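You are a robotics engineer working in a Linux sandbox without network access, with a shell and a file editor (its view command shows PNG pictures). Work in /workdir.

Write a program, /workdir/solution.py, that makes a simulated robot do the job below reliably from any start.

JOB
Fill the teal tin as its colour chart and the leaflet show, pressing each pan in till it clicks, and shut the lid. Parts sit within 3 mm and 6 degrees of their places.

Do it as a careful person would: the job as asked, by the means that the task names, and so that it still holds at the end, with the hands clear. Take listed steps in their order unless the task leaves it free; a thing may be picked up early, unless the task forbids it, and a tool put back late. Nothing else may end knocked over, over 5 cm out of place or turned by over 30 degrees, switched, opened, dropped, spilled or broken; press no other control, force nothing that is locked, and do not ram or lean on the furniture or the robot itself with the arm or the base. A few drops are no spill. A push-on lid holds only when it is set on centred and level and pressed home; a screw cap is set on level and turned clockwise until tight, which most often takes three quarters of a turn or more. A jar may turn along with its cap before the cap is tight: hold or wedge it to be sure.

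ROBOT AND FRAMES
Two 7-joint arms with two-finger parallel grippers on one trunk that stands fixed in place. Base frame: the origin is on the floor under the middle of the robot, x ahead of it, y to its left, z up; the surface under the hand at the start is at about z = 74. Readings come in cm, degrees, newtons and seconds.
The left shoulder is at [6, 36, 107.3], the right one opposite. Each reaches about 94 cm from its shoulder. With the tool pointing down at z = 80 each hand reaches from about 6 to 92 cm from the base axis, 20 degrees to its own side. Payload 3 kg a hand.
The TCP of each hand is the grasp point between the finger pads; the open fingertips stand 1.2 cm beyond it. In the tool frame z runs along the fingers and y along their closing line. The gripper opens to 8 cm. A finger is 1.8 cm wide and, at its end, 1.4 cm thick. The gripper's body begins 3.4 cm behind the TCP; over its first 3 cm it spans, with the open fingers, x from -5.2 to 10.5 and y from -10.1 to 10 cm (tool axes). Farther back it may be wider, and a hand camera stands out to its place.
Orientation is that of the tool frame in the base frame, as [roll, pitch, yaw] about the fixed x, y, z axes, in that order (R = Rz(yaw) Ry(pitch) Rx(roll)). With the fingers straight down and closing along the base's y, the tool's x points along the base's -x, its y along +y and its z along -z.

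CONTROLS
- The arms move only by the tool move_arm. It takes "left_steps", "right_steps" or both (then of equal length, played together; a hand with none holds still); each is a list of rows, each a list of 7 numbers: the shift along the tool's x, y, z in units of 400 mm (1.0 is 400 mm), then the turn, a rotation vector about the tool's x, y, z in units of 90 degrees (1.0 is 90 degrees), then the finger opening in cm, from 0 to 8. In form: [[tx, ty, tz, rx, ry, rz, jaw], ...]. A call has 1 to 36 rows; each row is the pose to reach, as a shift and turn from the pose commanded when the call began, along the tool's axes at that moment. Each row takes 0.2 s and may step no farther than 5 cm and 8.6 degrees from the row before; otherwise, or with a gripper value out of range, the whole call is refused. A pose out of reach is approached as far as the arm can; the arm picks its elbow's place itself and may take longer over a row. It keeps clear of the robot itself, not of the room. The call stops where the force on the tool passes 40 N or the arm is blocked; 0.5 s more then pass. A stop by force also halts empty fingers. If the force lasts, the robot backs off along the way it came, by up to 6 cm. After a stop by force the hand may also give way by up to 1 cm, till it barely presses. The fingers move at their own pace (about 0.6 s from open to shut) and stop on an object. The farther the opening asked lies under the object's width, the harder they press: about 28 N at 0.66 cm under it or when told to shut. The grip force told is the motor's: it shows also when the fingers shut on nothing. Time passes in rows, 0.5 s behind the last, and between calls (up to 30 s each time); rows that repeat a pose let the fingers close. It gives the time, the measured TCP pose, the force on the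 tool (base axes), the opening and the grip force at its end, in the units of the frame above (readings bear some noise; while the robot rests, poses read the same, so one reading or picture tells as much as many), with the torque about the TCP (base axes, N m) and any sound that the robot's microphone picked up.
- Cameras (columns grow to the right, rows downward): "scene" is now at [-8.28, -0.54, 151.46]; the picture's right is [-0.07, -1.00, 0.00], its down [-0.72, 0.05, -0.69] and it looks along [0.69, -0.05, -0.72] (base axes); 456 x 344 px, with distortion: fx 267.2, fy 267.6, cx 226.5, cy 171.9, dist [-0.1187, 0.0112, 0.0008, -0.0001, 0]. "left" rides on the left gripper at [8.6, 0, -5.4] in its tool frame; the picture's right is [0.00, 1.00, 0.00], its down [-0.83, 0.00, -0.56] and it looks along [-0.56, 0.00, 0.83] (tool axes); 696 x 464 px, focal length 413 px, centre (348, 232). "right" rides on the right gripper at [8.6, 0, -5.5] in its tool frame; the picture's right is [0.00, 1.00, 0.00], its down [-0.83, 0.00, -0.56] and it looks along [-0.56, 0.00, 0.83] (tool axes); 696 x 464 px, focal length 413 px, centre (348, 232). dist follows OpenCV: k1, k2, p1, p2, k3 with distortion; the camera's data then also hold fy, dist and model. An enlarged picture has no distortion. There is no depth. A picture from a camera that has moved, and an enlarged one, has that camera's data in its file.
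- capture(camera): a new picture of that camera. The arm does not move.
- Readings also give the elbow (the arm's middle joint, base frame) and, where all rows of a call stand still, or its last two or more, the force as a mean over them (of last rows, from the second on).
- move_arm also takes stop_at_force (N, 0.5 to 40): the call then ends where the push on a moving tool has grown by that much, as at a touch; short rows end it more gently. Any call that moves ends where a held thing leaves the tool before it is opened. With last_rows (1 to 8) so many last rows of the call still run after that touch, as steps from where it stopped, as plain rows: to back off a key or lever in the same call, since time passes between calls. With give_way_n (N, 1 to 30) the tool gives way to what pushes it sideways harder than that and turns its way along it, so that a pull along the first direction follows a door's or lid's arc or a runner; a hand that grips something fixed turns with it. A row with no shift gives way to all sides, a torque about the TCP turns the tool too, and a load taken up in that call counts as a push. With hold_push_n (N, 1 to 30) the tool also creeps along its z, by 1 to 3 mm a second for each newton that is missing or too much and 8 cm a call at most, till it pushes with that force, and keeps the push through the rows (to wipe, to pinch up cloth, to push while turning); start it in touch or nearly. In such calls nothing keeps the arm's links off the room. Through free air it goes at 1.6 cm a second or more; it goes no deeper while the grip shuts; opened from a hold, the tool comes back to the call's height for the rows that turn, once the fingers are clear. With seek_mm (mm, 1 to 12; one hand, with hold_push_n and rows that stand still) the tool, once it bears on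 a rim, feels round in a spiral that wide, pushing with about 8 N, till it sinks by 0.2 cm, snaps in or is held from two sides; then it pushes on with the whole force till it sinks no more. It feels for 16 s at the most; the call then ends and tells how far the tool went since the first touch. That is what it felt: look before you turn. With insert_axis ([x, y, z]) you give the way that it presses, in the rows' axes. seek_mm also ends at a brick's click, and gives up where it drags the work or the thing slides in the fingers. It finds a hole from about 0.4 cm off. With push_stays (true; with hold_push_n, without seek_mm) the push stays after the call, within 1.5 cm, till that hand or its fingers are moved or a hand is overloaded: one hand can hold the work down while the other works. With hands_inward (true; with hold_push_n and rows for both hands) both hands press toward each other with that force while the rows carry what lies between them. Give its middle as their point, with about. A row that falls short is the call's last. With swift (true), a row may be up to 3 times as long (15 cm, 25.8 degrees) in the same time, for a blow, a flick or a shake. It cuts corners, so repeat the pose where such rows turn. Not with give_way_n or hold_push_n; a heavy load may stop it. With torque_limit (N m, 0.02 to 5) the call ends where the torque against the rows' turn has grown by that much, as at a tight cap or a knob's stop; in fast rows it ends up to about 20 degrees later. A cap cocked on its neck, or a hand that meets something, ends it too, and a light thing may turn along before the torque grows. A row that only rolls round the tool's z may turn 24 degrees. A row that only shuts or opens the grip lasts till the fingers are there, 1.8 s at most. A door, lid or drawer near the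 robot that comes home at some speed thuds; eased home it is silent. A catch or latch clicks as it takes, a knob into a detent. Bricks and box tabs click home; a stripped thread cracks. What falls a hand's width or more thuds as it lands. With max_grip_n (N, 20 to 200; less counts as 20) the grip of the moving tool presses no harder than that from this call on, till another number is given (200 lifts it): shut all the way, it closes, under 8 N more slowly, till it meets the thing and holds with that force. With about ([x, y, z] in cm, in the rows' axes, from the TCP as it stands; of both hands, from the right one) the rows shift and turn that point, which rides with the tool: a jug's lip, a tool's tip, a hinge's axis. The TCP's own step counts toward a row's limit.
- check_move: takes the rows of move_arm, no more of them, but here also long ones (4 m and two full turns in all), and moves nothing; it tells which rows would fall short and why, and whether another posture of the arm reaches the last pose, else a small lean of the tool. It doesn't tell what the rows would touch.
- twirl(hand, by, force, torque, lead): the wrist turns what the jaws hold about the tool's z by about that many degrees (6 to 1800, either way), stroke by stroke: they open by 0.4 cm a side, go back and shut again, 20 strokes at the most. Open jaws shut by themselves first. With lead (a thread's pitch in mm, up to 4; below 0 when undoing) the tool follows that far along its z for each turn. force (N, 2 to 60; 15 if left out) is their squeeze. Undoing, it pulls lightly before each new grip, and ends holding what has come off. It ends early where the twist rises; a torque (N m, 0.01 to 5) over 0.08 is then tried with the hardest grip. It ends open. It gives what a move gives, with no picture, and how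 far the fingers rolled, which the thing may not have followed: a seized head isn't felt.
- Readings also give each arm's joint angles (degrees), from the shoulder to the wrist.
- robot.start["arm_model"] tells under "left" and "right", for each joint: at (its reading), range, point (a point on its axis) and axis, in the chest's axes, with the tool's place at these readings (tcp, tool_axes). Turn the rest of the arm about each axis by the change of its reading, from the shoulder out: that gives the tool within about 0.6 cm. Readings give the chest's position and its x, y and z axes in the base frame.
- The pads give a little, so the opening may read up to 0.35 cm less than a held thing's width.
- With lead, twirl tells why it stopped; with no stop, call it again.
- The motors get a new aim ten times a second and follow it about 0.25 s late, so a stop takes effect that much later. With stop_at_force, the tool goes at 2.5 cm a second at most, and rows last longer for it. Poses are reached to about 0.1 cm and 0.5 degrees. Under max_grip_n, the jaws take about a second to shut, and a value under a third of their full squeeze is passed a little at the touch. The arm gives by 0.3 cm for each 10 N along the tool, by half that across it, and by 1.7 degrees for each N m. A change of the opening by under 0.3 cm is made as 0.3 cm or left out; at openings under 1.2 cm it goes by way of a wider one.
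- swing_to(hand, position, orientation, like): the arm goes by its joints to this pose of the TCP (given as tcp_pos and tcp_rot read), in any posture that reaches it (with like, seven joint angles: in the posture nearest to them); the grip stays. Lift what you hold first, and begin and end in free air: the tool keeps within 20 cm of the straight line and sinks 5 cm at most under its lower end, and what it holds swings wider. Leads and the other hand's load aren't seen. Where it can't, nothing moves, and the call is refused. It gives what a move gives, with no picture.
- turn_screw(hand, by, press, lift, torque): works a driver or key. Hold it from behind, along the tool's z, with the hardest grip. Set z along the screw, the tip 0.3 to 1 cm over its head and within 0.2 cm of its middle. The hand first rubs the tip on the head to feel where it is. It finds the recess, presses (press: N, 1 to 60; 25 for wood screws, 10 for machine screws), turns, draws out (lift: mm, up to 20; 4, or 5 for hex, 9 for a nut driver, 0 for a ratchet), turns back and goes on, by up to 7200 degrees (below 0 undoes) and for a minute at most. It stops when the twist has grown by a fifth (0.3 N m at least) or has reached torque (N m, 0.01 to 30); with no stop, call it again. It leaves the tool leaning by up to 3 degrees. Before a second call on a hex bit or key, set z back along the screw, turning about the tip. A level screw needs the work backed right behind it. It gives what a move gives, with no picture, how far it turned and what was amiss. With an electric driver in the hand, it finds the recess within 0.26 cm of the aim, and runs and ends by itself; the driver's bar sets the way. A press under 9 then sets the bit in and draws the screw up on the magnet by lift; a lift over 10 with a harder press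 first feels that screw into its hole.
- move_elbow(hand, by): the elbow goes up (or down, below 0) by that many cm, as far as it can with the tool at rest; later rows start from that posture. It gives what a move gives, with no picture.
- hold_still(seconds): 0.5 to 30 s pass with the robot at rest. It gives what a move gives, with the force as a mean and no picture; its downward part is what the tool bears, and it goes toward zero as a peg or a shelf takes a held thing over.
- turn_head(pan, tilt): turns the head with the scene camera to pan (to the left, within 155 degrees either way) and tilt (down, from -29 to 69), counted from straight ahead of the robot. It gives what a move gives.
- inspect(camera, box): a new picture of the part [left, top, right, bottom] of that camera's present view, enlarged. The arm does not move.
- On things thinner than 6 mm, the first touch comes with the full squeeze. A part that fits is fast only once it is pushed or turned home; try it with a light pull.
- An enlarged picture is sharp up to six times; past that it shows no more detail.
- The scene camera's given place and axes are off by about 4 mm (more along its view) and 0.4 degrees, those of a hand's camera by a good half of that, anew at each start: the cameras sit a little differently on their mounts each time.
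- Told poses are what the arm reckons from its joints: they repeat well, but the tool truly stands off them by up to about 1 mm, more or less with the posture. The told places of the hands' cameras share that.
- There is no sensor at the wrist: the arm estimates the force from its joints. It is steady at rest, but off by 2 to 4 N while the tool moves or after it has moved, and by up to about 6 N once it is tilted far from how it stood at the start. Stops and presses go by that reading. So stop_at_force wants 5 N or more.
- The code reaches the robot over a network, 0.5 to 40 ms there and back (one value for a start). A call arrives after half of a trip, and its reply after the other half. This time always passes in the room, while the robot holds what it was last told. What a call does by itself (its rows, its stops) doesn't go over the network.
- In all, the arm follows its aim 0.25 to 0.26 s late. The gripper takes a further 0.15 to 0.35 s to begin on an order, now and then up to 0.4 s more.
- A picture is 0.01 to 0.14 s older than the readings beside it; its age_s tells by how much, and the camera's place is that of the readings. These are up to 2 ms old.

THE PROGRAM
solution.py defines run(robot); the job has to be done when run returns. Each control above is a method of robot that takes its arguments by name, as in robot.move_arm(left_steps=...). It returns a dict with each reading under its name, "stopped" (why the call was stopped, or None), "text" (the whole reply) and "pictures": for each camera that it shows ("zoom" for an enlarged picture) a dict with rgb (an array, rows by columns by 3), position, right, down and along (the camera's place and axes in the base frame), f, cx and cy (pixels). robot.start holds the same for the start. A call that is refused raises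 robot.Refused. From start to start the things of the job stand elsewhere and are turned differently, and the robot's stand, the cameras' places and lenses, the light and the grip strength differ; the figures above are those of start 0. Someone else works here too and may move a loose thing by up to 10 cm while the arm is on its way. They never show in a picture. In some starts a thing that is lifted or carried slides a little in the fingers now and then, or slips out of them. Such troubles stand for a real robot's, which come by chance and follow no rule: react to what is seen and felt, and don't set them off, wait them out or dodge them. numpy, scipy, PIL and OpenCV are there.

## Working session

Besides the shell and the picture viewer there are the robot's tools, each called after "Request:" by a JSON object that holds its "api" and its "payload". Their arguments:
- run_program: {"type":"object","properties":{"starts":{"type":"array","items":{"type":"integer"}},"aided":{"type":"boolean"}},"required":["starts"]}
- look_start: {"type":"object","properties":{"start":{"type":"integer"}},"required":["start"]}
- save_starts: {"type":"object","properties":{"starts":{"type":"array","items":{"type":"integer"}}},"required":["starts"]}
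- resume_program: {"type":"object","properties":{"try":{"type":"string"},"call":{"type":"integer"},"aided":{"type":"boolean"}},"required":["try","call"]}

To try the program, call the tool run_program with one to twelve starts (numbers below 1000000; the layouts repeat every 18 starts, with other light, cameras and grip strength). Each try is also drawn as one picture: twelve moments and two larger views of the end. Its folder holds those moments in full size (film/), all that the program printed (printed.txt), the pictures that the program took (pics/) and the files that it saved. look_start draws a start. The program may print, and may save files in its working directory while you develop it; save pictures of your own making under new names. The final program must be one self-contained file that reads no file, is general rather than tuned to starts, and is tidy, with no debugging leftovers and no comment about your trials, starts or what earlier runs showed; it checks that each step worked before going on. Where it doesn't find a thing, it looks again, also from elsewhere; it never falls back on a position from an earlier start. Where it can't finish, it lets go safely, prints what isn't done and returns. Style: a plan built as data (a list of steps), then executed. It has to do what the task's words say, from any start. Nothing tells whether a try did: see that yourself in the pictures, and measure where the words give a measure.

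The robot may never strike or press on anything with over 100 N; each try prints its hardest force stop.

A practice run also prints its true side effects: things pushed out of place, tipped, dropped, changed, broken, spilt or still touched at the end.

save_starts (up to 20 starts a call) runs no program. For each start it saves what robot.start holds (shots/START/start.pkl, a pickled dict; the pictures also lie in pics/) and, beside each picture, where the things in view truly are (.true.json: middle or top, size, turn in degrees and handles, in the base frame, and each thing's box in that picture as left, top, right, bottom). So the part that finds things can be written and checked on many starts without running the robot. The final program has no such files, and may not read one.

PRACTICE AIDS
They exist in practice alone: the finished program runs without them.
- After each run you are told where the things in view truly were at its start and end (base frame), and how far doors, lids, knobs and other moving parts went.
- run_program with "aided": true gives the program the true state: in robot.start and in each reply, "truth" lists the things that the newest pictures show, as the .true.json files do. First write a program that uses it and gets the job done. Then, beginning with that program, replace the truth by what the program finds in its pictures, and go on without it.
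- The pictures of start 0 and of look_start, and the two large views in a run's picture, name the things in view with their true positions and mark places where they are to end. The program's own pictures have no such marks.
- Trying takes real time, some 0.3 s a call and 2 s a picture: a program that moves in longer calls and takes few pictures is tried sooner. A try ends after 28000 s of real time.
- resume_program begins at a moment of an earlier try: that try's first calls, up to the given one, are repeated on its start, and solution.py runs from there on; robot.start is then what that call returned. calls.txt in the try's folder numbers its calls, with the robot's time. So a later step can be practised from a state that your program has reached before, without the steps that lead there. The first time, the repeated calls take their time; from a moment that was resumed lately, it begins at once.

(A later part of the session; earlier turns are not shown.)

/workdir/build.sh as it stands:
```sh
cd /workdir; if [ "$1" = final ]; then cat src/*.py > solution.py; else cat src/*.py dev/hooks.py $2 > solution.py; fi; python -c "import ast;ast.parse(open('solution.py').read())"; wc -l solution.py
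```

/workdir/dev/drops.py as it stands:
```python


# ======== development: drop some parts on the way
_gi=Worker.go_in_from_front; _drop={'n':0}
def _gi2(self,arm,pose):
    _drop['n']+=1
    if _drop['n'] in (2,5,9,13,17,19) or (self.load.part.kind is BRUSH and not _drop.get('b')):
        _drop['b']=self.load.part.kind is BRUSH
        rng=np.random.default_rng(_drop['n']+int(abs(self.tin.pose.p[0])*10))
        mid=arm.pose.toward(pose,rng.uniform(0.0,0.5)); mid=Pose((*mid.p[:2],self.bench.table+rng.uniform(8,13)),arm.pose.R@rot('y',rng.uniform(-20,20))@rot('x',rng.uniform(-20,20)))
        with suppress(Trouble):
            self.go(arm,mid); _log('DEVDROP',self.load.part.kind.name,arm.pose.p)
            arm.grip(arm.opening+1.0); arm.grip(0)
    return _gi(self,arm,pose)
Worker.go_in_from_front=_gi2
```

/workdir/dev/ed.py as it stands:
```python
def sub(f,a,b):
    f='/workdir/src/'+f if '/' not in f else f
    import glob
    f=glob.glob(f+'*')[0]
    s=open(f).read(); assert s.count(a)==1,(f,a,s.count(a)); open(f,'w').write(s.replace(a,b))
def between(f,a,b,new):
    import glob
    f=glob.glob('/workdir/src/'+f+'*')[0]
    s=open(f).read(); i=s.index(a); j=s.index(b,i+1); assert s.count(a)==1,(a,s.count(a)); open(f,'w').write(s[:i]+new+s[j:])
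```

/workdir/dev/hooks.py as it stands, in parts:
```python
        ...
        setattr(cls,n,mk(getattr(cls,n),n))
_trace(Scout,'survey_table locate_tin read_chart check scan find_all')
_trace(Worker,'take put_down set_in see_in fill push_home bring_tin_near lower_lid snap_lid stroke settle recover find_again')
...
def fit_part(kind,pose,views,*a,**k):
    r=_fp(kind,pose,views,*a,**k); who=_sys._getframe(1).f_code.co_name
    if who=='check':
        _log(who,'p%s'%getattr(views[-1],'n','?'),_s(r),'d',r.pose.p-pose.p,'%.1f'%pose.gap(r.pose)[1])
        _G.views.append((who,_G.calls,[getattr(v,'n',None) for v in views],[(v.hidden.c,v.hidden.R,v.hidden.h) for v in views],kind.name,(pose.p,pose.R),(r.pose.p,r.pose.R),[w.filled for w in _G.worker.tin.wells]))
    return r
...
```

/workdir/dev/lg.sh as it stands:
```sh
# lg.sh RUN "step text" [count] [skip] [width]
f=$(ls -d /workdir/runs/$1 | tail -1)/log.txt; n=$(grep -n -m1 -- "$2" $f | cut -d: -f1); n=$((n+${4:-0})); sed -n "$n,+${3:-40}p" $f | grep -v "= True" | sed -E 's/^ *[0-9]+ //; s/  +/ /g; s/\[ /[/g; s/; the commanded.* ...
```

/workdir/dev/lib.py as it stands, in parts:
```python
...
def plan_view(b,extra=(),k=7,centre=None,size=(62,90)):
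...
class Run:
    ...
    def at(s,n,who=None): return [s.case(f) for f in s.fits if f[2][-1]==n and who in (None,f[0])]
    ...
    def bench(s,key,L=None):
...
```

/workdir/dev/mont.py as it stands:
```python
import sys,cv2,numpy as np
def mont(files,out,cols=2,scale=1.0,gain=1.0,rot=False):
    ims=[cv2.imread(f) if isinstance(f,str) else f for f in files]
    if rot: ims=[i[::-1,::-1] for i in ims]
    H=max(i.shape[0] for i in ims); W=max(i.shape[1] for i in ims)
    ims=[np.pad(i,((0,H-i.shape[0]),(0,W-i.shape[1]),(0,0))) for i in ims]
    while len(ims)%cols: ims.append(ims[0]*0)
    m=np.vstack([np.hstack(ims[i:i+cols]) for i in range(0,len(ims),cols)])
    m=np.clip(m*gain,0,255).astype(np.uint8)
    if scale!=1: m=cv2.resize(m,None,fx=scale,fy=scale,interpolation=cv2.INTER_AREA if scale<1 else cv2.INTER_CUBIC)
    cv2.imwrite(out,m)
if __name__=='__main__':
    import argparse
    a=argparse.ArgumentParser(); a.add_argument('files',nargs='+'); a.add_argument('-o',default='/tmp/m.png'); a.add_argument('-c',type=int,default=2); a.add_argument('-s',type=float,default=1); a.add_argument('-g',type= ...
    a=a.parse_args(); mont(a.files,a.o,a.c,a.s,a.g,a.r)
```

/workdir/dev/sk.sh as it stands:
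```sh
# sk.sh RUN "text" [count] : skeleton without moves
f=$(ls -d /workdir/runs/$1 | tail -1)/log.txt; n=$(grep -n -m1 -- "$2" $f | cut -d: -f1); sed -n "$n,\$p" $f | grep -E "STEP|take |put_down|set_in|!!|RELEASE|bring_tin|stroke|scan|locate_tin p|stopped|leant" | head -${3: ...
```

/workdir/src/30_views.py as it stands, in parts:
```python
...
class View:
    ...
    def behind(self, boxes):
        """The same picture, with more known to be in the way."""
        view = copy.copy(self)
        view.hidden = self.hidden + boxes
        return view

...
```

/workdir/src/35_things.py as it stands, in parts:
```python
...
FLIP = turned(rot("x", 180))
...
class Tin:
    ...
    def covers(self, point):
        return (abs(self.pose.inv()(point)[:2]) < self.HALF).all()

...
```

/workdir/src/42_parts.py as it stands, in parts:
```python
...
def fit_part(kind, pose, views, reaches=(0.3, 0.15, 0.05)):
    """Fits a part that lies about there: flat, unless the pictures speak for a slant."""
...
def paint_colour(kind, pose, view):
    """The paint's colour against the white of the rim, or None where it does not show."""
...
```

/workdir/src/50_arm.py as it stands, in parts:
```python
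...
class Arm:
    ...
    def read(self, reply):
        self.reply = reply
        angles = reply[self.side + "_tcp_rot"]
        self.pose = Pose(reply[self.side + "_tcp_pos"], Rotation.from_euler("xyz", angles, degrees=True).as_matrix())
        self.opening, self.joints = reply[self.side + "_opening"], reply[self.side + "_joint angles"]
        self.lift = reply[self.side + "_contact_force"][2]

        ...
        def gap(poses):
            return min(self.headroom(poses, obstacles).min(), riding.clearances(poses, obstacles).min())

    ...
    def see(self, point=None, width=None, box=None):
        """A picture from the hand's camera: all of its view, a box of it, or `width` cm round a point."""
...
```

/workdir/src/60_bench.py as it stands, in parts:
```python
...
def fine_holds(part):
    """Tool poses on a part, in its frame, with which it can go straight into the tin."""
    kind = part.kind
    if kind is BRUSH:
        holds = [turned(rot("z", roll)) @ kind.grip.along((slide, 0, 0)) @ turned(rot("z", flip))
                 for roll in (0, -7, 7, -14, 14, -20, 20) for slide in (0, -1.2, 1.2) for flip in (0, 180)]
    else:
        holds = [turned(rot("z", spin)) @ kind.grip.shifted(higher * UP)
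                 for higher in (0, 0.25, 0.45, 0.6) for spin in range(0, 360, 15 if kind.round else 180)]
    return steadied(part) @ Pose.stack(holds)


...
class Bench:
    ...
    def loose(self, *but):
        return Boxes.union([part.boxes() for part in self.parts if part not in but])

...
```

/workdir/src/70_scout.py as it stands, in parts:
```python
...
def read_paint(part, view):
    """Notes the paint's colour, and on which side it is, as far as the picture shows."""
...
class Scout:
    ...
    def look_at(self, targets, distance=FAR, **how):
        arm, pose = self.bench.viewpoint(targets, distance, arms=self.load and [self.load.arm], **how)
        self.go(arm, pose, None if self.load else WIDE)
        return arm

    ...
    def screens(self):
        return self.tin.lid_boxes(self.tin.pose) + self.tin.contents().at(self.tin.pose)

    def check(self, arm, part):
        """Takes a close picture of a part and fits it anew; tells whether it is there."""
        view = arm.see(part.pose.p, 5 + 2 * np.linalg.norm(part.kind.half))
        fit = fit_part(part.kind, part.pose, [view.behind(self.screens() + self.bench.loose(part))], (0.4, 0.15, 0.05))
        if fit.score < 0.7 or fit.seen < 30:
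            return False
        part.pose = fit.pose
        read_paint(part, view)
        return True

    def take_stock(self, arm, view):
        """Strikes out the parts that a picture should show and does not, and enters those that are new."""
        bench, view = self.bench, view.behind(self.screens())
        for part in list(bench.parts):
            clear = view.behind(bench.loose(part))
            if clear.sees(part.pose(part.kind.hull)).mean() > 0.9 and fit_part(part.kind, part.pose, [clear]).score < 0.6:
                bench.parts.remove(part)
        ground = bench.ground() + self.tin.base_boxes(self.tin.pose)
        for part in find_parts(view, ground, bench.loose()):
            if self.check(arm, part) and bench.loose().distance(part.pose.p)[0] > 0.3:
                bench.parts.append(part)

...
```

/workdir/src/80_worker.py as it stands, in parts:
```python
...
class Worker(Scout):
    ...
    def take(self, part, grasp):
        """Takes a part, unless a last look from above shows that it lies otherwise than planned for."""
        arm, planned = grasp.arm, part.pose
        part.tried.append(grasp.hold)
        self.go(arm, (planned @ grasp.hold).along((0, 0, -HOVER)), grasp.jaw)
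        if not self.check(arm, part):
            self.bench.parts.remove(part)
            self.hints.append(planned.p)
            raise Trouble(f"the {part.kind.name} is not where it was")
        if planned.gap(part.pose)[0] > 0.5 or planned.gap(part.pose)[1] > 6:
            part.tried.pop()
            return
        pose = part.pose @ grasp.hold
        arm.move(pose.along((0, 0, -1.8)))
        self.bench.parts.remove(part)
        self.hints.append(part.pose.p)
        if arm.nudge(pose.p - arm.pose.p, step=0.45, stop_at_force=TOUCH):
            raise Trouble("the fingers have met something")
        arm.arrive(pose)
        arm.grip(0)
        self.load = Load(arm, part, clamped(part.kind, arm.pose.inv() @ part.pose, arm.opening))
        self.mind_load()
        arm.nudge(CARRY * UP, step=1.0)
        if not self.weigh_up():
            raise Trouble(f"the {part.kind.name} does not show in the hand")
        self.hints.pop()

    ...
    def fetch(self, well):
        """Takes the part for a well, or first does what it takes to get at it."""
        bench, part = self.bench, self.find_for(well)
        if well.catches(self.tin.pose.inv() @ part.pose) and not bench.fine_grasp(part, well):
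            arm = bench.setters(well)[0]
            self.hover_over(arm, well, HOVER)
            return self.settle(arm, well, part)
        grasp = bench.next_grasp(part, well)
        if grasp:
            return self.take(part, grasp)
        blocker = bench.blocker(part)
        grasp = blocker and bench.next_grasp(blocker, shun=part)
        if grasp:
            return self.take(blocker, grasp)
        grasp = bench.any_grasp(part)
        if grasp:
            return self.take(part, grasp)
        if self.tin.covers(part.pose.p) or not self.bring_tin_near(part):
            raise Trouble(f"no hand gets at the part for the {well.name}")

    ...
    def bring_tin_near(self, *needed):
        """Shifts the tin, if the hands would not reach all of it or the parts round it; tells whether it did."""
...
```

```bash
cd /workdir && sh dev/sk.sh '023_start57' 'STEP set in the front row, pan 5' 75 190; echo; sh dev/sk.sh '023_start4' 'STEP set in the brush' 22 190
```

```text
c629 #### STEP set in the front row, pan 5
c629 take pan([51.89 -2.29 75.06] y36.8 t9.8)[0.54 0.58 0.63] G(right ([0. 0.61 0.98] y-90.0 t32.0) 3.5)
c637 put_down front row, pan 5
c641 RELEASE front row, pan 5 [19.03 10.48 -0.05] yaw 31.5 tilt 0.0 held [0.06 -0.03 1.06]
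c644 take pan([55.38 2.81 75.46] y-51.4 t0.0)[0.53 0.57 0.63] G(right ([0. 0. 1.2] y-90.0 t0.0) 3.5)
c651 set_in front row, pan 5 ([67.88 -15.04 77.28] y6.3 t0.8)
c659 !! set_in the pan has slipped from the fingers
c659 !! fill the pan has slipped from the fingers
c660 scan [67.84 -15.07 75.04] 0
c667 scan [63.39 9.4 75.04] 0
c677 take pan([55.92 3.17 75.41] y-62.9 t0.0)[0.54 0.58 0.63] G(right ([0. 0. 1.2] y-90.0 t0.0) 3.5)
c688 set_in front row, pan 5 ([67.89 -15.01 77.24] y6.5 t0.3)
c689 . r 17 [58.95 3.21 79.29] [-180. -0.2 -124.8] F [2. -0. -2.] o 0.0 stopped in row 6 (right hand): the held thing left the tool
c689 !! set_in the right hand was stopped in row 6 (right hand): the held thing left the tool
c689 !! fill the right hand was stopped in row 6 (right hand): the held thing left the tool
c695 locate_tin p695 ([64.69 -17.08 74.74] y96.6 t0.3) s0.96 n2552) d [-0.02 -0.02 0.01] 0.3
c695 scan [58.95 3.21 74.94] 0
c702 take pan([57.84 3.31 75.5 ] y-48.1 t0.0)[0.54 0.58 0.64] G(right ([0. 0. 1.2] y-90.0 t0.0) 3.5)
c710 set_in front row, pan 5 ([68. -15.1 77.17] y6.7 t0.3)
c721 !! set_in the pan has slipped from the fingers
c721 !! fill the pan has slipped from the fingers
c728 locate_tin p728 ([64.71 -17.04 74.77] y96.6 t0.3) s0.96 n2530) d [-0.01 -0. 0.03] 0.3
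c728 scan [67.97 -15.12 74.97] 0
c734 scan [63.47 9.5 74.97] 0
c743 take pan([55.58 4.05 75.32] y-21.7 t0.0) G(left ([0. -0.45 -1.06] y-90.0 t23.0) 3.5)
c752 put_down front row, pan 5
c756 RELEASE front row, pan 5 [18.76 7.78 2.07] yaw -8.9 tilt 110.6 held [0.04 0.01 1.16]
c760 scan [57.37 2.73 74.97] 0
c767 take pan([57.98 2.53 76.26] y86.0 t90.0) G(left ([0. 0.74 0.31] y-90.0 t67.0) 3.5)
c770 !! take the pan is not where it was
c770 !! fill the pan is not where it was
c777 locate_tin p777 ([64.72 -17.06 74.78] y96.6 t0.3) s0.96 n2552) d [-0.01 -0. 0.03] 0.3
c777 scan [57.98 2.53 74.98] 0
c784 take pan([58.12 2.66 76.3 ] y85.1 t90.0) G(right ([0. 0.74 0.31] y-90.0 t67.0) 3.5)
c789 !! take the pan is not where it was
c789 !! fill the pan is not where it was
c796 locate_tin p796 ([64.67 -17.09 74.75] y96.6 t0.3) s0.96 n2552) d [-0.02 -0. 0.01] 0.3
c796 scan [58.12 2.66 74.95] 0
c803 take pan([58.11 2.67 76.29] y85.0 t90.0) G(right ([0. 0.74 0.31] y-90.0 t67.0) 3.5)
c808 !! take the pan is not where it was
c808 !! fill the pan is not where it was
c815 locate_tin p815 ([64.72 -17.09 74.76] y96.6 t0.3) s0.96 n2552) d [-0.01 -0. 0.02] 0.2
c815 scan [58.11 2.67 74.96] 0
c822 take pan([58.11 2.69 76.29] y85.1 t90.0) G(right ([0. 0.74 0.31] y-90.0 t67.0) 3.5)
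c827 !! take the pan is not where it was
c827 !! fill the pan is not where it was
c834 locate_tin p834 ([64.71 -17.09 74.73] y96.6 t0.3) s0.96 n2552) d [-0. -0. 0.01] 0.2
c834 scan [58.11 2.69 74.93] 0
c841 take pan([58.11 2.7 76.29] y85.1 t90.0) G(right ([-0. 0.74 0.31] y-90.0 t67.0) 3.5)
c846 !! take the pan is not where it was
c846 !! fill the pan is not where it was
c853 locate_tin p853 ([64.71 -17.09 74.75] y96.6 t0.3) s0.96 n2552) d [-0.01 -0.01 0. ] 0.3
c853 scan [58.11 2.7 74.95] 0
c860 take pan([58.11 2.68 76.23] y85.9 t89.6) G(right ([0. 0.73 0.32] y-90.0 t66.6) 3.5)
c865 !! take the pan is not where it was
c865 !! fill the pan is not where it was
c872 locate_tin p872 ([64.71 -17.08 74.77] y96.6 t0.2) s0.96 n2552) d [-0.01 -0.01 0.05] 0.2
c872 scan [58.11 2.68 74.97] 0
c879 take pan([58.1 2.67 76.29] y85.1 t90.0) G(right ([0. 0.74 0.31] y-90.0 t67.0) 3.5)
c884 !! take the pan is not where it was
c884 !! fill the pan is not where it was
c891 locate_tin p891 ([64.7 -17.08 74.79] y96.6 t0.3) s0.96 n2552) d [-0.02 0. 0.05] 0.3
c891 #### STEP clear the hands

c908 #### STEP set in the brush
c908 take brush([70.47 -30.36 76.08] y0.1 t90.0) G(right ([0. 0.9 0. ] y90.0 t90.0) 2.3)
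c916 set_in brush ([62.67 -4.23 77.26] y-89.7 t3.3)
c924 !! set_in the brush has slipped from the fingers
c924 !! fill the brush has slipped from the fingers
c925 scan [62.74 -4.27 74.98] 0
c932 bring_tin_near brush([68.27 -22.32 74.4 ] y-1.5 t90.0)
c932 !! fill no hand gets at the part for the brush
c932 bring_tin_near brush([68.27 -22.32 74.4 ] y-1.5 t90.0)
c932 !! fill no hand gets at the part for the brush
c937 locate_tin p937 ([62.68 -4.15 74.79] y-89.3 t0.5) s0.99 n2189) d [-0.02 0.02 0.09] 0.4
c937 bring_tin_near brush([68.27 -22.32 74.4 ] y-1.5 t90.0)
c937 !! fill no hand gets at the part for the brush
c942 locate_tin p942 ([62.66 -4.19 74.82] y-89.3 t0.5) s0.99 n2189) d [-0.03 -0.03 0.13] 0.4
c942 bring_tin_near brush([68.27 -22.32 74.4 ] y-1.5 t90.0)
c942 !! fill no hand gets at the part for the brush
c947 locate_tin p947 ([62.67 -4.16 74.78] y-89.3 t0.5) s0.99 n2189) d [-0.03 0.02 0.08] 0.4
c947 bring_tin_near brush([68.27 -22.32 74.4 ] y-1.5 t90.0)
c947 !! fill no hand gets at the part for the brush
c952 locate_tin p952 ([62.67 -4.18 74.78] y-89.3 t0.6) s0.98 n2189) d [-0.01 0.03 0.12] 0.5
c952 bring_tin_near brush([68.27 -22.32 74.4 ] y-1.5 t90.0)
c952 !! fill no hand gets at the part for the brush
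```

```bash
cd /workdir && cat src/42_parts.py src/44_brush_chart.py; cat dev/show.py dev/sk.sh
```

```text
def patches(view, ground, dark):
    """Four-sided or round regions of a part's size that are darker (or whiter) than all round them.

    Each is given as the way to its middle, its two half sides (as tangents) and whether it is round.
    """
    white = view.smooth(0.7).min(2)
    found = []
    for threshold in np.geomspace(white.max(), max(0.15 * white.max(), 1.0), 26)[1:]:
        _, labels, stats, middles = cv2.connectedComponentsWithStats(np.uint8((white < threshold) == dark), connectivity=4)
        for label in np.nonzero(stats[1:, 4] > 60)[0] + 1:
            left, top, width, height, area = stats[label]
            depth = ground.cast(view.eye, view.eye + view.rays(middles[label]))[0] - 1.5
            cut = min(left, top, *(view.size - (left + width, top + height))) < 2
            if cut or not 1.2 < area * (depth / view.f[0]) ** 2 < 20 or area < 0.3 * width * height:
                continue
            mask = np.uint8(labels[top:top + height, left:left + width] == label)
            border = cv2.findContours(mask, cv2.RETR_EXTERNAL, cv2.CHAIN_APPROX_NONE)[0][0]
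            hull = cv2.convexHull(border)
            if area > 0.92 * cv2.contourArea(hull):
                corners = hull[:, 0] + (left + 0.5, top + 0.5)
                found.append(patch_shape(view, corners + 0.5 * unit(corners - middles[label])))
    groups = []
    for patch in found:
        same = [g for g in groups if patch.like(g[-1])]
        same[0].append(patch) if same else groups.append([patch])
    return [group[len(group) // 2] for group in sorted(groups, key=len, reverse=True) if len(group) > 1]


class Patch(namedtuple("Patch", "sight sides round")):
    def like(self, other):
        size, other_size = (math.sqrt(abs(np.linalg.det(p.sides))) for p in (self, other))
        return np.linalg.norm(self.sight[:, 2] - other.sight[:, 2]) < 0.2 * size and abs(size / other_size - 1) < 0.12

    def poses(self, eye, half):
        """The poses of a face of this half size that would look so; its z points out of the face."""
        for quarter in range(2):
            shape = self.sides @ rot("z", 90 * quarter)[:2, :2] / half
            _, scales, axes = np.linalg.svd(shape)
            for lean in (-1, 1):
                face = np.vstack([shape / scales[0], lean * math.sqrt(1 - (scales[1] / scales[0]) ** 2) * axes[1]]).T
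                yield Pose(eye + self.sight[:, 2] / scales[0], self.sight @ np.column_stack([*face, np.cross(*face)]))
            if self.round:
                return


def patch_shape(view, hull):
    rays = view.rays(hull)
    ahead = rays.mean(0)
    for _ in range(2):
        sight = turn_onto(-UP, ahead) @ rot("x", 180)
        xy = rays @ sight
        xy = np.float32(100 * xy[:, :2] / xy[:, 2:])
        m = cv2.moments(xy)
        ahead = sight @ (m["m10"] / m["m00"], m["m01"] / m["m00"], 100)
    stretch = np.linalg.cholesky(np.array([[m["mu20"], m["mu11"]], [m["mu11"], m["mu02"]]]) / m["m00"])
    even = np.linalg.solve(stretch, xy.T).T
    radius = np.linalg.norm(even, axis=1)
    _, size, angle = cv2.minAreaRect(np.float32(even))
    is_round = radius.max() < 2.17
    sides = stretch @ rot("z", angle)[:2, :2] @ np.diag([1, -1]) * (2 if is_round else math.sqrt(3)) / 100
    return Patch(sight, sides, is_round)


def faces(kind, dark):
    """The faces of a kind of part that show paint (dark) or are white, with their half sizes."""
    x, y, z = kind.half
    if dark:
        return [(Pose((0, 0, z)), kind.half[:2] - kind.rim)] if kind.rim else []
    flat = [(Pose((0, 0, -z), rot("x", 180)), kind.half[:2])]
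    if kind.round:
        return flat
    spins = [Pose(R=rot("z", turn)) for turn in ((0, 180) if kind.rim else (0,))]
    return flat + [(face @ spin, half) for spin in spins for face, half in
                   ((Pose((x, 0, 0), rot("y", 90)), (z, y)), (Pose((0, y, 0), rot("x", -90)), (x, z)))]


def lowest(kind, pose):
    return pose(kind.hull)[:, 2].min()


def squared(pose, half=1.0):
    """The pose turned so that the face is level onto which a box of these proportions would topple."""
    axis = pose.R[:, (abs(pose.R[2]) / half).argmax()]
    return Pose(pose.p, turn_onto(axis * np.sign(axis[2]), UP) @ pose.R)


def top_up(kind, pose):
    """The eraser is alike on both faces: the upper one counts as its top."""
    return pose @ FLIP if kind is ERASER and pose.R[2, 2] < 0 else pose


def at_rest(kind, pose, floor):
    """How a part let go in this pose comes to lie on a floor of that height."""
    pose = top_up(kind, squared(pose, kind.half))
    return pose.shifted(UP * (floor - lowest(kind, pose)))


def fit_part(kind, pose, views, reaches=(0.3, 0.15, 0.05)):
    """Fits a part that lies about there: flat, unless the pictures speak for a slant."""
    free = fit_edges(kind, pose, views, reaches, (1.0, 1.0, 0.4, 20, 20, 20))
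    slant = free.pose.gap(squared(free.pose))[1]
    fit = free._replace(score=free.score - 0.03 - 0.1 * (slant > 35))
    if slant < 22:
        flat = fit_edges(kind, squared(free.pose), views, reaches, (1.0, 1.0, 0.4, 0.02, 0.02, 20))
        fit = max(fit, flat, key=lambda f: f.score)
    return fit._replace(pose=top_up(kind, fit.pose))


def fit_in_well(kind, seat, view):
    """Fits a part that lies in its seat, on the rim beside it, or tipped in with one side still on the rim."""
    starts = [seat.shifted(0.1 * UP)]
    for side in (rot("z", seat.yaw + turn)[:, 0] for turn in range(0, 360, 45)):
        starts += [seat.shifted(0.1 * UP + 0.3 * side), seat.shifted(0.5 * UP + 0.3 * side)]
        starts += [Pose(seat.p + 0.3 * UP + 0.1 * side, rot(np.cross(side, UP), 11) @ seat.R)] * (kind is not BRUSH)
    fits = []
    for start in starts:
        fits.append(fit_edges(kind, start, [view], (0.3, 0.12, 0.05), (0.3, 0.3, 0.3, 6, 6, 6)))
        if fits[0].score > 0.93:
            break
    return max(fits, key=lambda fit: fit.score)


def paint_colour(kind, pose, view):
    """The paint's colour against the white of the rim, or None where it does not show."""
    top = kind.half[2] * UP
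    if not kind.rim or angle_between(pose.R[:, 2], view.eye - pose(top)) > 68:
        return None
    paint = pose(np.concatenate([kind.points * share for share in (0.2, 0.4, 0.6)]) + top)
    rim = pose(kind.points - kind.normals * kind.rim / 2 + top)
    paint, rim = (view.colours(points[view.sees(points)], 0.5) if view.sees(points).mean() > 0.4 else None
                  for points in (paint, rim))
    if paint is None or rim is None:
        return None
    return np.median(paint, 0) / np.maximum(np.percentile(rim, 75, axis=0), 1.0)


def find_parts(view, ground, known):
    """The parts that a picture shows on the boxes `ground`, but for those in the boxes `known`."""
    parts = []
    for dark in (True, False):
        for patch in patches(view, ground, dark):
            way = patch.sight[:, 2]
            spot = view.eye + way * ground.cast(view.eye, view.eye + way)[0]
            if Boxes.union([known, view.hidden, *(part.boxes() for part in parts)]).grown(0.1).hide(view.eye, spot)[0]:
                continue
            floor = ground.top(spot + way * 0.8 / way[2] + 3 * UP)[0]
            tries = []
            for kind in (kind for kind in KINDS if kind.round == patch.round):
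                for face, half in faces(kind, dark):
                    for pose in (face_pose @ face.inv() for face_pose in patch.poses(view.eye, np.array(half))):
                        slide = (floor - lowest(kind, pose)) / way[2]
                        if abs(slide) < 1.5 + 0.1 * np.linalg.norm(spot - view.eye):
                            fit = fit_part(kind, pose.shifted(slide * way), [view])
                            if view.frames(fit.pose(kind.hull), -8).all() and fit.seen > 60:
                                tries.append(Part(kind, fit.pose, paint_colour(kind, fit.pose, view), fit.score))
            best = max(tries, key=lambda part: part.score, default=None)
            if best and best.score > 0.7:
                parts.append(best)
    return parts


def find_brush(view, ground):
    """The brush, found by its long red handle, or None; its tip has to show, or it might be taken end for end."""
    colours = np.log(view.smooth(1.0) + 8)
    redness, tries = colours[..., 0] - colours[..., 1], []
    ferrule, tip = BRUSH.PROFILE[2][0], np.outer((4.0, 5.5, 7.0, 8.3), UP)
    for threshold in np.median(redness) + np.array([0.45, 0.65]):
        _, labels, stats, _ = cv2.connectedComponentsWithStats(np.uint8(redness > threshold))
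        for label in np.nonzero(stats[1:, 4] > 300)[0] + 1:
            pixels = np.argwhere(labels == label)[:, ::-1] + 0.5
            floor = ground.top(view.on_level(pixels.mean(0), ground.top(view.eye)[0] + 1.5) + 3 * UP)[0]
            for height, sense in itertools.product((0.5, 1.6), (-1, 1)):
                points = view.on_level(pixels, floor + height)
                axis = sense * np.linalg.eigh(np.cov(points.T))[1][:, 2]
                ends = np.percentile((points - points.mean(0)) @ axis, (0.3, 99.7))
                pose = Pose(points.mean(0) + axis * (ends[1] - ferrule), turn_onto(UP, axis))
                if 8.0 < np.ptp(ends) < 14.5 and view.sees(pose(tip)).all():
                    tries.append(fit_part(BRUSH, pose, [view], (0.5, 0.2, 0.08)))
    best = max(tries, key=lambda fit: fit.score, default=None)
    return Part(BRUSH, best.pose) if best and best.score > 0.7 else None


def chart_colours(tin, view, angle):
    """For each well whose swatch the picture shows: that swatch's colour against the paper."""
    lid, colours = tin.lid(tin.pose, angle), {}
    paint = np.array([(x, y, Tin.CHART_DEPTH - 0.02) for x in (-0.5, 0, 0.5) for y in (-0.9, -0.3, 0.3, 0.9)])
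    in_the_way = tin.lid_boxes(tin.pose, angle)
    for well in tin.rows[0] + tin.rows[1]:
        points = lid(paint + (*well.swatch, 0))
        paper = lid(paint * (1, 0.2, 1) + (well.swatch[0], Tin.CHART_LANE, 0))
        both = np.concatenate([points, paper])
        if (view.sees(both) & ~in_the_way.hide(view.eye, both)).all():
            colours[well] = np.median(view.colours(points), 0) / np.maximum(np.median(view.colours(paper), 0), 1.0)
    return colours


def lid_angle(tin, view):
    """How far the lid stands open, from where the swatches lie; None if they do not show."""
    swatches = np.array([well.swatch for well in tin.rows[0] + tin.rows[1]])
    points = np.array([(x, y, Tin.CHART_DEPTH) for x in np.arange(-10.3, 6.5, 0.15) for y in np.arange(-4.3, 5.1, 0.2)])
    paper = (abs(points[:, None, :2] - swatches) > Tin.SWATCH_HALF).any(2).all(1)
    likeness = {}
    for angle in range(80, 171):
        lid = tin.lid(tin.pose, angle)
        seen = view.frames(lid(points))
        if seen.mean() > 0.6 and lid.inv()(view.eye)[2] < -3:
            white = np.log(view.colours(lid(points[seen])).min(1) + 8)
            likeness[angle] = np.corrcoef(white, paper[seen])[0, 1]
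    best = max(likeness, key=likeness.get, default=None)
    return best if best and likeness[best] > 0.4 else None


def colour_gap(a, b):
    lab = cv2.cvtColor(np.float32([[a, b]]).clip(0, 1.1) / 1.1, cv2.COLOR_RGB2Lab)[0]
    return float(np.linalg.norm(lab[0] - lab[1]))


exec(open('/workdir/dev/lib.py').read())
r=Run(sys.argv[1]); ns=[int(x) for x in sys.argv[2:]]
mont([r.show(n) for n in ns],'/tmp/m.png',2 if len(ns)<5 else 3,1.0 if len(ns)<5 else 0.72)
# sk.sh RUN "text" [count] : skeleton without moves
f=$(ls -d /workdir/runs/$1 | tail -1)/log.txt; n=$(grep -n -m1 -- "$2" $f | cut -d: -f1); sed -n "$n,\$p" $f | grep -E "STEP|take |put_down|set_in|!!|RELEASE|bring_tin|stroke|scan|locate_tin p|stopped|leant" | head -${3:-40} | sed -E 's/^ *[0-9]+ //; s/  +/ /g; s/\[ /[/g; s/; the commanded.*//; s/Fit\(\(/(/; s/ t [0-9.]+ j \[[^]]*\] e \[[^]]*\]//' | cut -c1-${4:-150}
```

```bash
cd /workdir && grep -E "^ *[0-9]+ c(75[6-9]|76[0-9]|770|78[2-9]) " runs/023_start57/log.txt | grep -E "check p|= " | cut -c1-170; python dev/show.py '023_start57' 759 770 789 783; cp /tmp/m.png /tmp/m57a.png
```

```text
 545 c759      check p759 Fit(([57.43  2.7  76.38] y87.6 t87.9) s0.30 n52) d [ 0.06 -0.03  0.11] 2.2
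 545 c759     = False
 549 c764      check p764 Fit(([57.98  2.53 76.26] y86.0 t90.0) s0.98 n130) d [ 0.02 -0.12 -0.07] 0.2
 549 c764     = True
 555 c770     check p770 Fit(([58.    2.71 76.31] y86.6 t90.0) s0.61 n181) d [0.01 0.18 0.05] 0.6
 555 c770    = False
 571 c789     check p789 Fit(([57.97  2.71 76.33] y87.1 t90.0) s0.58 n181) d [-0.14  0.05  0.03] 2.0
 571 c789    = False
```

View /tmp/m57a.png

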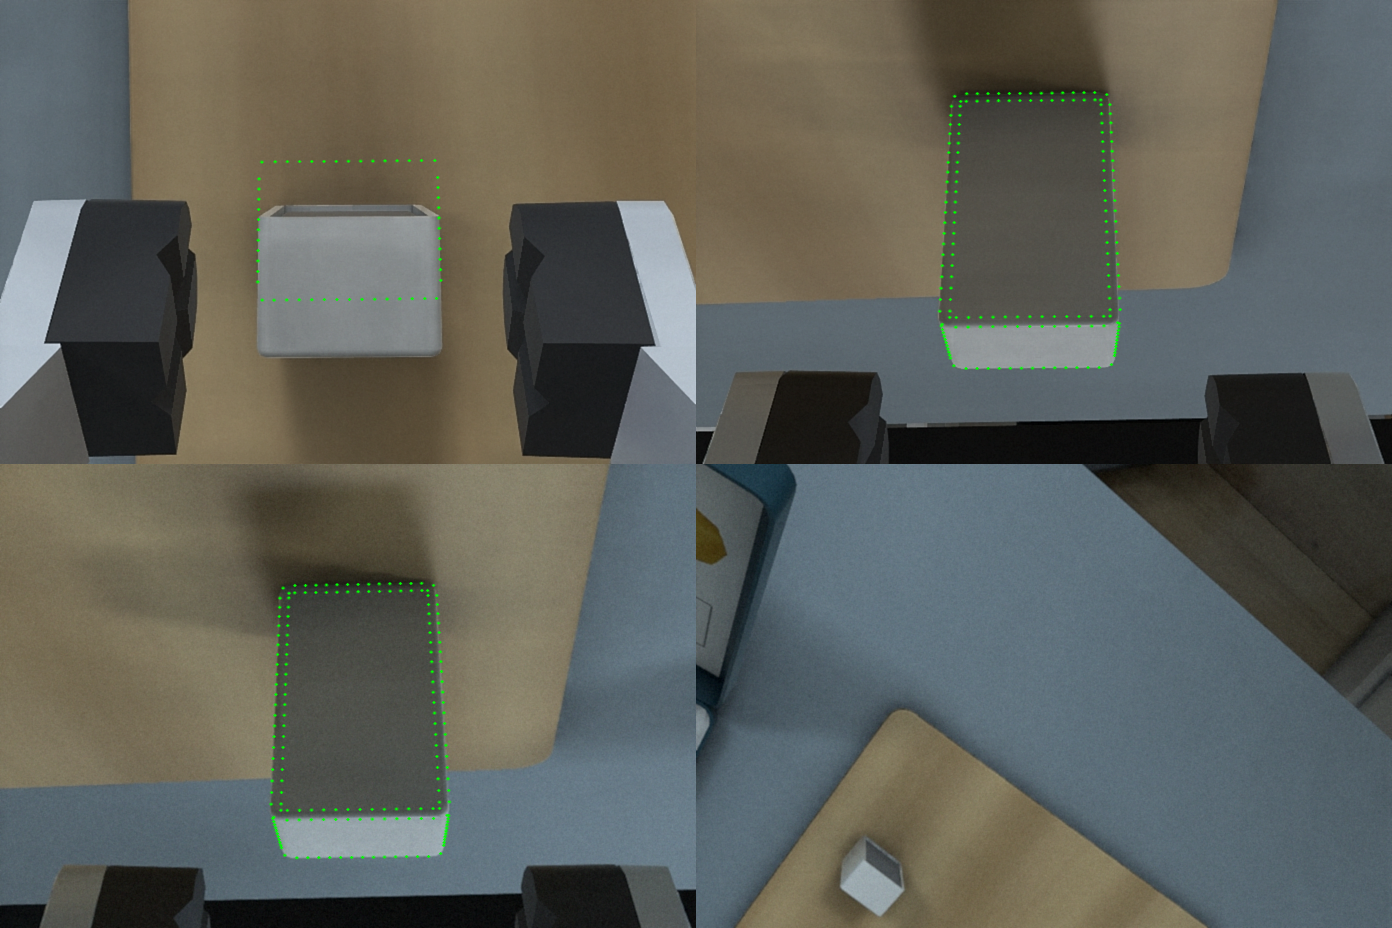

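```bash
cd /workdir && sed -n '/^class Edges/,$p' src/30_views.py; cat > /tmp/t.py <<'E'
exec(open('/workdir/dev/lib.py').read())
r=Run('023_start57')
for n in (770,789,808,759):
    t,vs,p0,p1=r.at(n,'check')[0]
    for P in (p0,p0@FLIP):
        f=fit_part(t,P,vs,(0.4,0.15,0.05)); print(n,round(f.score,2),f.seen,f.pose.p,paint_colour(t,f.pose,vs[0]))
E
python /tmp/t.py
```

```text
class Edges:
    """Points on a thing's edges, with the way along each edge and the way across it.

    `across` points to the side that is brighter, and `signed` (0 to 1) tells how sure that is.
    """

    round = False

    def __init__(self, points=(), along=(), across=(), signed=()):
        self.points, self.along, self.across = (np.array(a, float).reshape(-1, 3) for a in (points, along, across))
        self.signed = np.broadcast_to(np.array(signed, float), len(self.points))

    @staticmethod
    def line(a, b, across, signed=1, step=0.15, trim=0.1):
        a, b = np.array(a, float), np.array(b, float)
        length = np.linalg.norm(b - a)
        t = np.linspace(trim, length - trim, max(2, round(length / step)))[:, None]
        return Edges(a + unit(b - a) * t, [unit(b - a)] * len(t), [across] * len(t), signed)

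    @staticmethod
    def ring(corners, bright_outside, **how):
        """The sides of a level polygon whose corners run anticlockwise."""
        sides = zip(corners, np.roll(corners, -1, 0))
        way = 1 if bright_outside else -1
        return sum((Edges.line(a, b, way * unit(np.cross(b - a, UP)), **how) for a, b in sides), Edges())

    def _fields(self):
        return self.points, self.along, self.across, self.signed

    def __add__(self, other):
        return Edges(*(np.concatenate(pair) for pair in zip(self._fields(), other._fields())))

    def __getitem__(self, keep):
        return Edges(*(field[keep] for field in self._fields()))

    def __len__(self):
        return len(self.points)

    def at(self, pose):
        return Edges(pose(self.points), self.along @ pose.R.T, self.across @ pose.R.T, self.signed)

    def edges(self, pose, view):
        return self


class Trace:
    """Where one picture shows changes of colour near a thing's edges."""

    PEAKS = 3

    def __init__(self, view, edges, pose, reach):
        world = edges.at(pose)
        seen = view.sees(world.points)
        self.view, self.edges, world = view, edges[seen], world[seen]
        self.scale = view.scale(pose.p)
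        if not len(world):
            return
        uv = view.project(world.points)
        along = unit(view.project(world.points + 0.02 * world.along) - uv)
        normal = along[:, ::-1] * (1, -1)
        side = ((view.project(world.points + 0.02 * world.across) - uv) * normal).sum(1, keepdims=True)
        self.normal, self.origin = normal * np.where(side < 0, -1, 1), uv
        half = int(np.clip(reach * self.scale, 3, 70)) + 2
        steps = np.arange(-half, half + 1.0)
        line = uv[:, None] + steps[:, None] * self.normal[:, None]
        spread = round(np.clip(0.03 * self.scale, 1, 3))
        slope, strength = view.slopes(line, spread * along[:, None])
        brighter = slope @ np.array([0.25, 0.25, 0.5]) > 0
        floor = 0.1 + 2.0 * view.grain(spread)
        strength = strength * (1 - world.signed[:, None] * ~brighter)
        before, here, after = strength[:, :-2], strength[:, 1:-1], strength[:, 2:]
        peaks = np.where((here >= before) & (here > after), here, 0)
        place = steps[2:-2] + np.clip(0.5 * (before - after) / np.minimum(before - 2 * here + after, -1e-6), -0.5, 0.5)
        best = np.argsort(-peaks, 1)[:, :self.PEAKS]
        self.offset = np.take_along_axis(place, best, 1)
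        height = np.take_along_axis(peaks, best, 1)
        self.trust = np.clip(height / floor - 1, 0, 1) * np.sqrt(height / np.maximum(height[:, :1], 1e-6))

    def misfit(self, pose, width):
        """For each edge point: the pixels to the best matching change of colour, and its weight."""
        moved = ((self.view.project(pose(self.edges.points)) - self.origin) * self.normal).sum(1)
        off = self.offset - moved[:, None]
        weight = self.trust / (1 + (off / max(width * self.scale, 0.7)) ** 2) ** 2
        pick = weight.argmax(1)[:, None]
        return np.take_along_axis(off, pick, 1)[:, 0], np.take_along_axis(weight, pick, 1)[:, 0]

    def slopes(self, pose):
        """How each edge point moves across its edge with a shift (cm) and a turn (degrees) of the thing."""
        points = pose(self.edges.points)
        q = (points - self.view.eye) @ self.view.camera.R
        n = self.normal * self.view.f / q[:, 2:]
        shift = np.column_stack([n, -(n * q[:, :2]).sum(1) / q[:, 2]]) @ self.view.camera.R.T
        return np.hstack([shift, np.radians(np.cross(points - pose.p, shift))])


Fit = namedtuple("Fit", "pose score seen spread")
FREE = (3.0, 3.0, 3.0, 30.0, 30.0, 30.0)
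NEARLY_LEVEL = (0.5, 0.5, 0.2, 0.3, 0.3, 2.0)


def fit_edges(thing, pose, views, reaches, slack=FREE, tight=0.025):
    """Moves a thing till its edges lie on those of the pictures.

    thing.edges(pose, view) gives its edges in its own frame; a round thing is not turned about its z.
    `reaches` are the ever narrower search widths; `slack` tells how far it may plausibly lie off `pose`
    (shift and turn, base axes).
    The score is the share of its edges that were met within `tight`.
    """
    prior, stiffness = pose, np.diag(1 / np.array(slack) ** 2)
    traces, normal_matrix = [], stiffness
    for reach in reaches:
        traces = [t for t in (Trace(v, thing.edges(pose, v), pose, reach) for v in views) if len(t.edges)]
        if not traces:
            return Fit(pose, 0.0, 0, np.array(slack))
        for width in (0.6 * reach, 0.4 * reach, 0.25 * reach, 0.2 * reach):
            normal_matrix = stiffness.copy()
            normal_matrix[3:, 3:] += 1e4 * thing.round * np.outer(pose.R[:, 2], pose.R[:, 2])
            pull = stiffness @ np.r_[prior.p - pose.p, rotvec(prior.R @ pose.R.T)]
            for trace in traces:
                off, weight = trace.misfit(pose, width)
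                slopes = trace.slopes(pose)
                weight = weight / max(width * trace.scale, 1.0) ** 2
                normal_matrix += slopes.T @ (slopes * weight[:, None])
                pull += slopes.T @ (off * weight)
            step = np.linalg.solve(normal_matrix, pull)
            pose = Pose(pose.p + step[:3], from_rotvec(step[3:]) @ pose.R)
    met = np.concatenate([t.misfit(pose, max(2 * tight, 2.0 / t.scale))[1] for t in traces])
    return Fit(pose, float(np.minimum(1.5 * met, 1).mean()), len(met), np.sqrt(np.diag(np.linalg.inv(normal_matrix))))


770 0.61 181 [57.998  2.707 76.308] [0.993 0.969 0.939]
770 0.99 109 [57.99   2.713 76.294] None
789 0.58 181 [57.973  2.707 76.33 ] [0.951 0.924 0.886]
789 0.99 109 [57.938  2.714 76.302] None
808 0.58 181 [57.997  2.694 76.33 ] [0.956 0.919 0.878]
808 1.0 109 [57.942  2.703 76.297] None
759 0.3 52 [57.431  2.699 76.375] None
759 0.32 52 [57.322  2.718 76.385] None
```

```bash
cd /workdir && sh dev/lg.sh '023_start4' 'c925 *scan' 14 0 200; python dev/show.py '023_start4' 927 932; cp /tmp/m.png /tmp/m4a.png; python - <<'E'
exec(open('/workdir/dev/lib.py').read())
r=Run('023_start4'); b=r.bench('end'); cv2.imwrite('/tmp/pv4.png',plan_view(b,k=6)); p=b.parts[-1]; print(len(b.parts),p.pose.p,p.pose.R[:,2],b.table,b.rests.c)
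E
```

```text
c925 scan [62.74 -4.27 74.98] 0
c926 . r 17 [58.8 -6.54 99.48] [179.9 -14.3 -150.7] F [-1. 1. -1.] o 7.97
c931 check right brush([68.13 -22.16 74.69] y-1.5 t90.0)
c932 check p932 ([68.27 -22.32 74.4 ] y-1.5 t90.0) s0.98 n167) d [0.14 -0.16 -0.29] 0.0
c932 bring_tin_near brush([68.27 -22.32 74.4 ] y-1.5 t90.0)
c932 = False
c932 !! fill no hand gets at the part for the brush
c932 recover
c932 fill brush
c932 bring_tin_near brush([68.27 -22.32 74.4 ] y-1.5 t90.0)
c932 = False
c932 !! fill no hand gets at the part for the brush
c932 recover
c933 . r 6 [54.89 -8.75 107.31] [180. 0.2 -150.7] F [-0. 1. 0.] o 7.97
1 [ 68.266 -22.321  74.403] [-0.027 -1.    -0.   ] 73.97559501650359 [[ 70.461 -27.157  75.329]
 [ 70.474 -33.557  75.329]]
```

View /tmp/m4a.png

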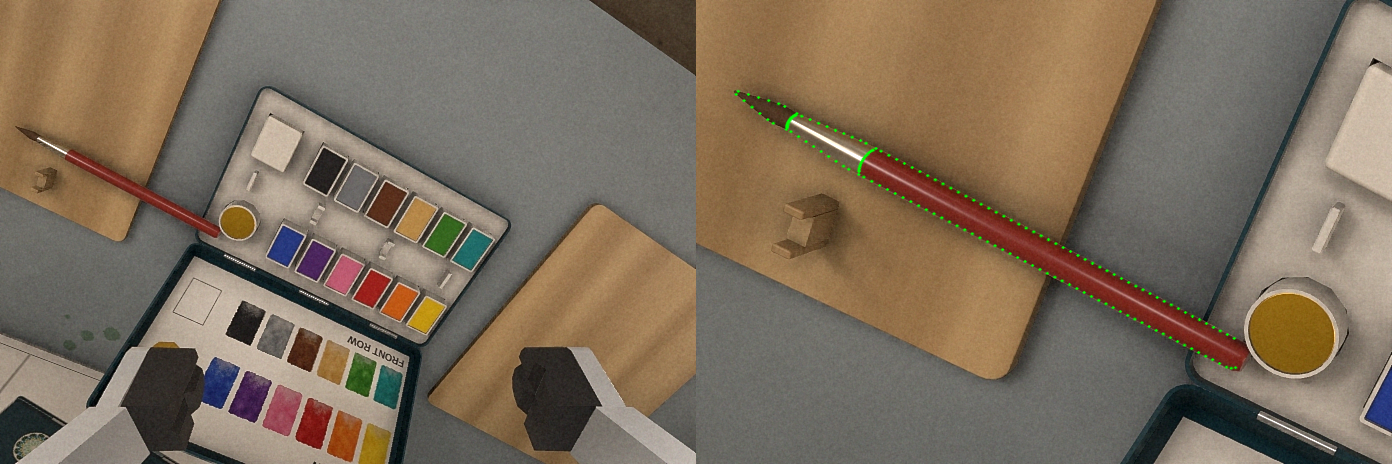

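```bash
cd /workdir && cat > /tmp/e14.py <<'E'
exec(open('/workdir/dev/ed.py').read())
between('70','    def check(self, arm, part):','    def take_stock(self','''    def close_up(self, arm, part):
        return arm.see(part.pose.p, 5 + 2 * np.linalg.norm(part.kind.half)).behind(self.screens() + self.bench.loose(part))

    def check(self, arm, part):
        """Takes a close picture of a part and fits it anew, if need be with its paint on the other side."""
        view = self.close_up(arm, part)
        for pose in (part.pose, part.pose @ FLIP)[:2 if part.kind.rim else 1]:
            fit = fit_part(part.kind, pose, [view], (0.4, 0.15, 0.05))
            if fit.score >= 0.7 and fit.seen >= 30:
                part.pose = fit.pose
                read_paint(part, view)
                return True
        return False

    def examine(self, part):
        """Fits a part to pictures from two sides; tells whether it lies otherwise than was thought."""
        before = part.pose
        views = [self.close_up(self.look_at(before(part.kind.hull), 22, turn=turn), part) for turn in (-60, 60)]
        fit = fit_part(part.kind, before, views, (0.9, 0.4, 0.15, 0.06))
        if fit.score > 0.5:
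            part.pose = fit.pose
        else:
            self.miss(part)
        return fit.score <= 0.5 or before.gap(part.pose)[0] > 0.15 or before.gap(part.pose)[1] > 3

    def miss(self, part):
        """Strikes a part out; it is looked for where it was."""
        self.bench.parts.remove(part)
        self.hints.append(part.pose.p)

''')
sub('80','''            self.bench.parts.remove(part)
            self.hints.append(planned.p)
''','''            self.miss(part)
''')
sub('80','''        self.bench.parts.remove(part)
        self.hints.append(part.pose.p)
        if arm.nudge''','''        self.miss(part)
        if arm.nudge''')
sub('80','''            self.bench.parts.remove(part)
            self.take_stock(arm, arm.see(part.pose.p, 14))
            self.hints.append(part.pose.p)
''','''            self.miss(part)
            self.take_stock(arm, arm.see(part.pose.p, 14))
''')
sub('80','''        if self.tin.covers(part.pose.p) or not self.bring_tin_near(part):
''','''        if not self.examine(part) and (self.tin.covers(part.pose.p) or not self.bring_tin_near(part)):
''')
sub('60','''                 for roll in (0, -7, 7, -14, 14, -20, 20) for slide in (0, -1.2, 1.2) for flip in (0, 180)]''','''                 for roll in (0, -7, 7, -14, 14, -20, 20) for slide in (0, -1.2, 1.2, -3.5, 3.5, -6) for flip in (0, 180)]''')
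s=open('/workdir/dev/hooks.py').read().replace("'survey_table locate_tin read_chart check scan find_all'","'survey_table locate_tin read_chart check scan find_all examine'").replace("if who=='check':","if who in('check','examine'):"); open('/workdir/dev/hooks.py','w').write(s)
E
python /tmp/e14.py; python /tmp/tb.py | awk '$0 ~ /False False/' ; sed -n '/def behind/,/^$/p' src/30_views.py; sh build.sh dev dev/drops.py
```

```text
6 [13.6  0.7 -0.3] -83 0 False False 0.1
14 [12.9  3.5 -0.3] 91 0 False False 0.1
14 [23.8 11.8 -0.3] 12 0 False False 0.1
14 [14.1 10.6 -0.3] -170 0 False False 0.1
14 [14.9  5.5 -0.3] -92 0 False False 0.1
10 [12.7  3.6 -0.3] -94 0 False False 0.1
10 [15.4  8.4 -0.3] 67 0 False False 0.1
15 [-12.5  -1.8  -0.3] 93 0 False False 0.1
15 [-13.6  -2.   -0.3] 88 0 False False 0.1
0 [15.   4.2 -0.3] -112 0 False False 0.1
0 [12.2  2.9 -0.3] 91 0 False False 0.1
9 [19.   7.3 -0.3] 35 0 False False 0.1
    def behind(self, boxes):
        """The same picture, with more known to be in the way."""
        view = copy.copy(self)
        view.hidden = self.hidden + boxes
        return view

2357 solution.py
```

```bash
cd /workdir && sed -i 's/self\.miss(part)/self.strike_out(part)/; s/def miss(self, part):/def strike_out(self, part):/; s/"""Strikes a part out; it is looked for where it was."""/"""Takes a part off the list; if it is missed, it is looked for where it was."""/' src/70_scout.py src/80_worker.py && grep -n "strike_out\|\.miss(" src/*.py && sh build.sh dev dev/drops.py
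```

```text
src/35_things.py:132:        distance, turn = self.miss(pose)
src/35_things.py:137:        distance, turn = self.miss(pose)
src/70_scout.py:192:            self.strike_out(part)
src/70_scout.py:195:    def strike_out(self, part):
src/80_worker.py:46:            self.strike_out(part)
src/80_worker.py:53:        self.strike_out(part)
src/80_worker.py:95:            self.strike_out(part)
2357 solution.py
```

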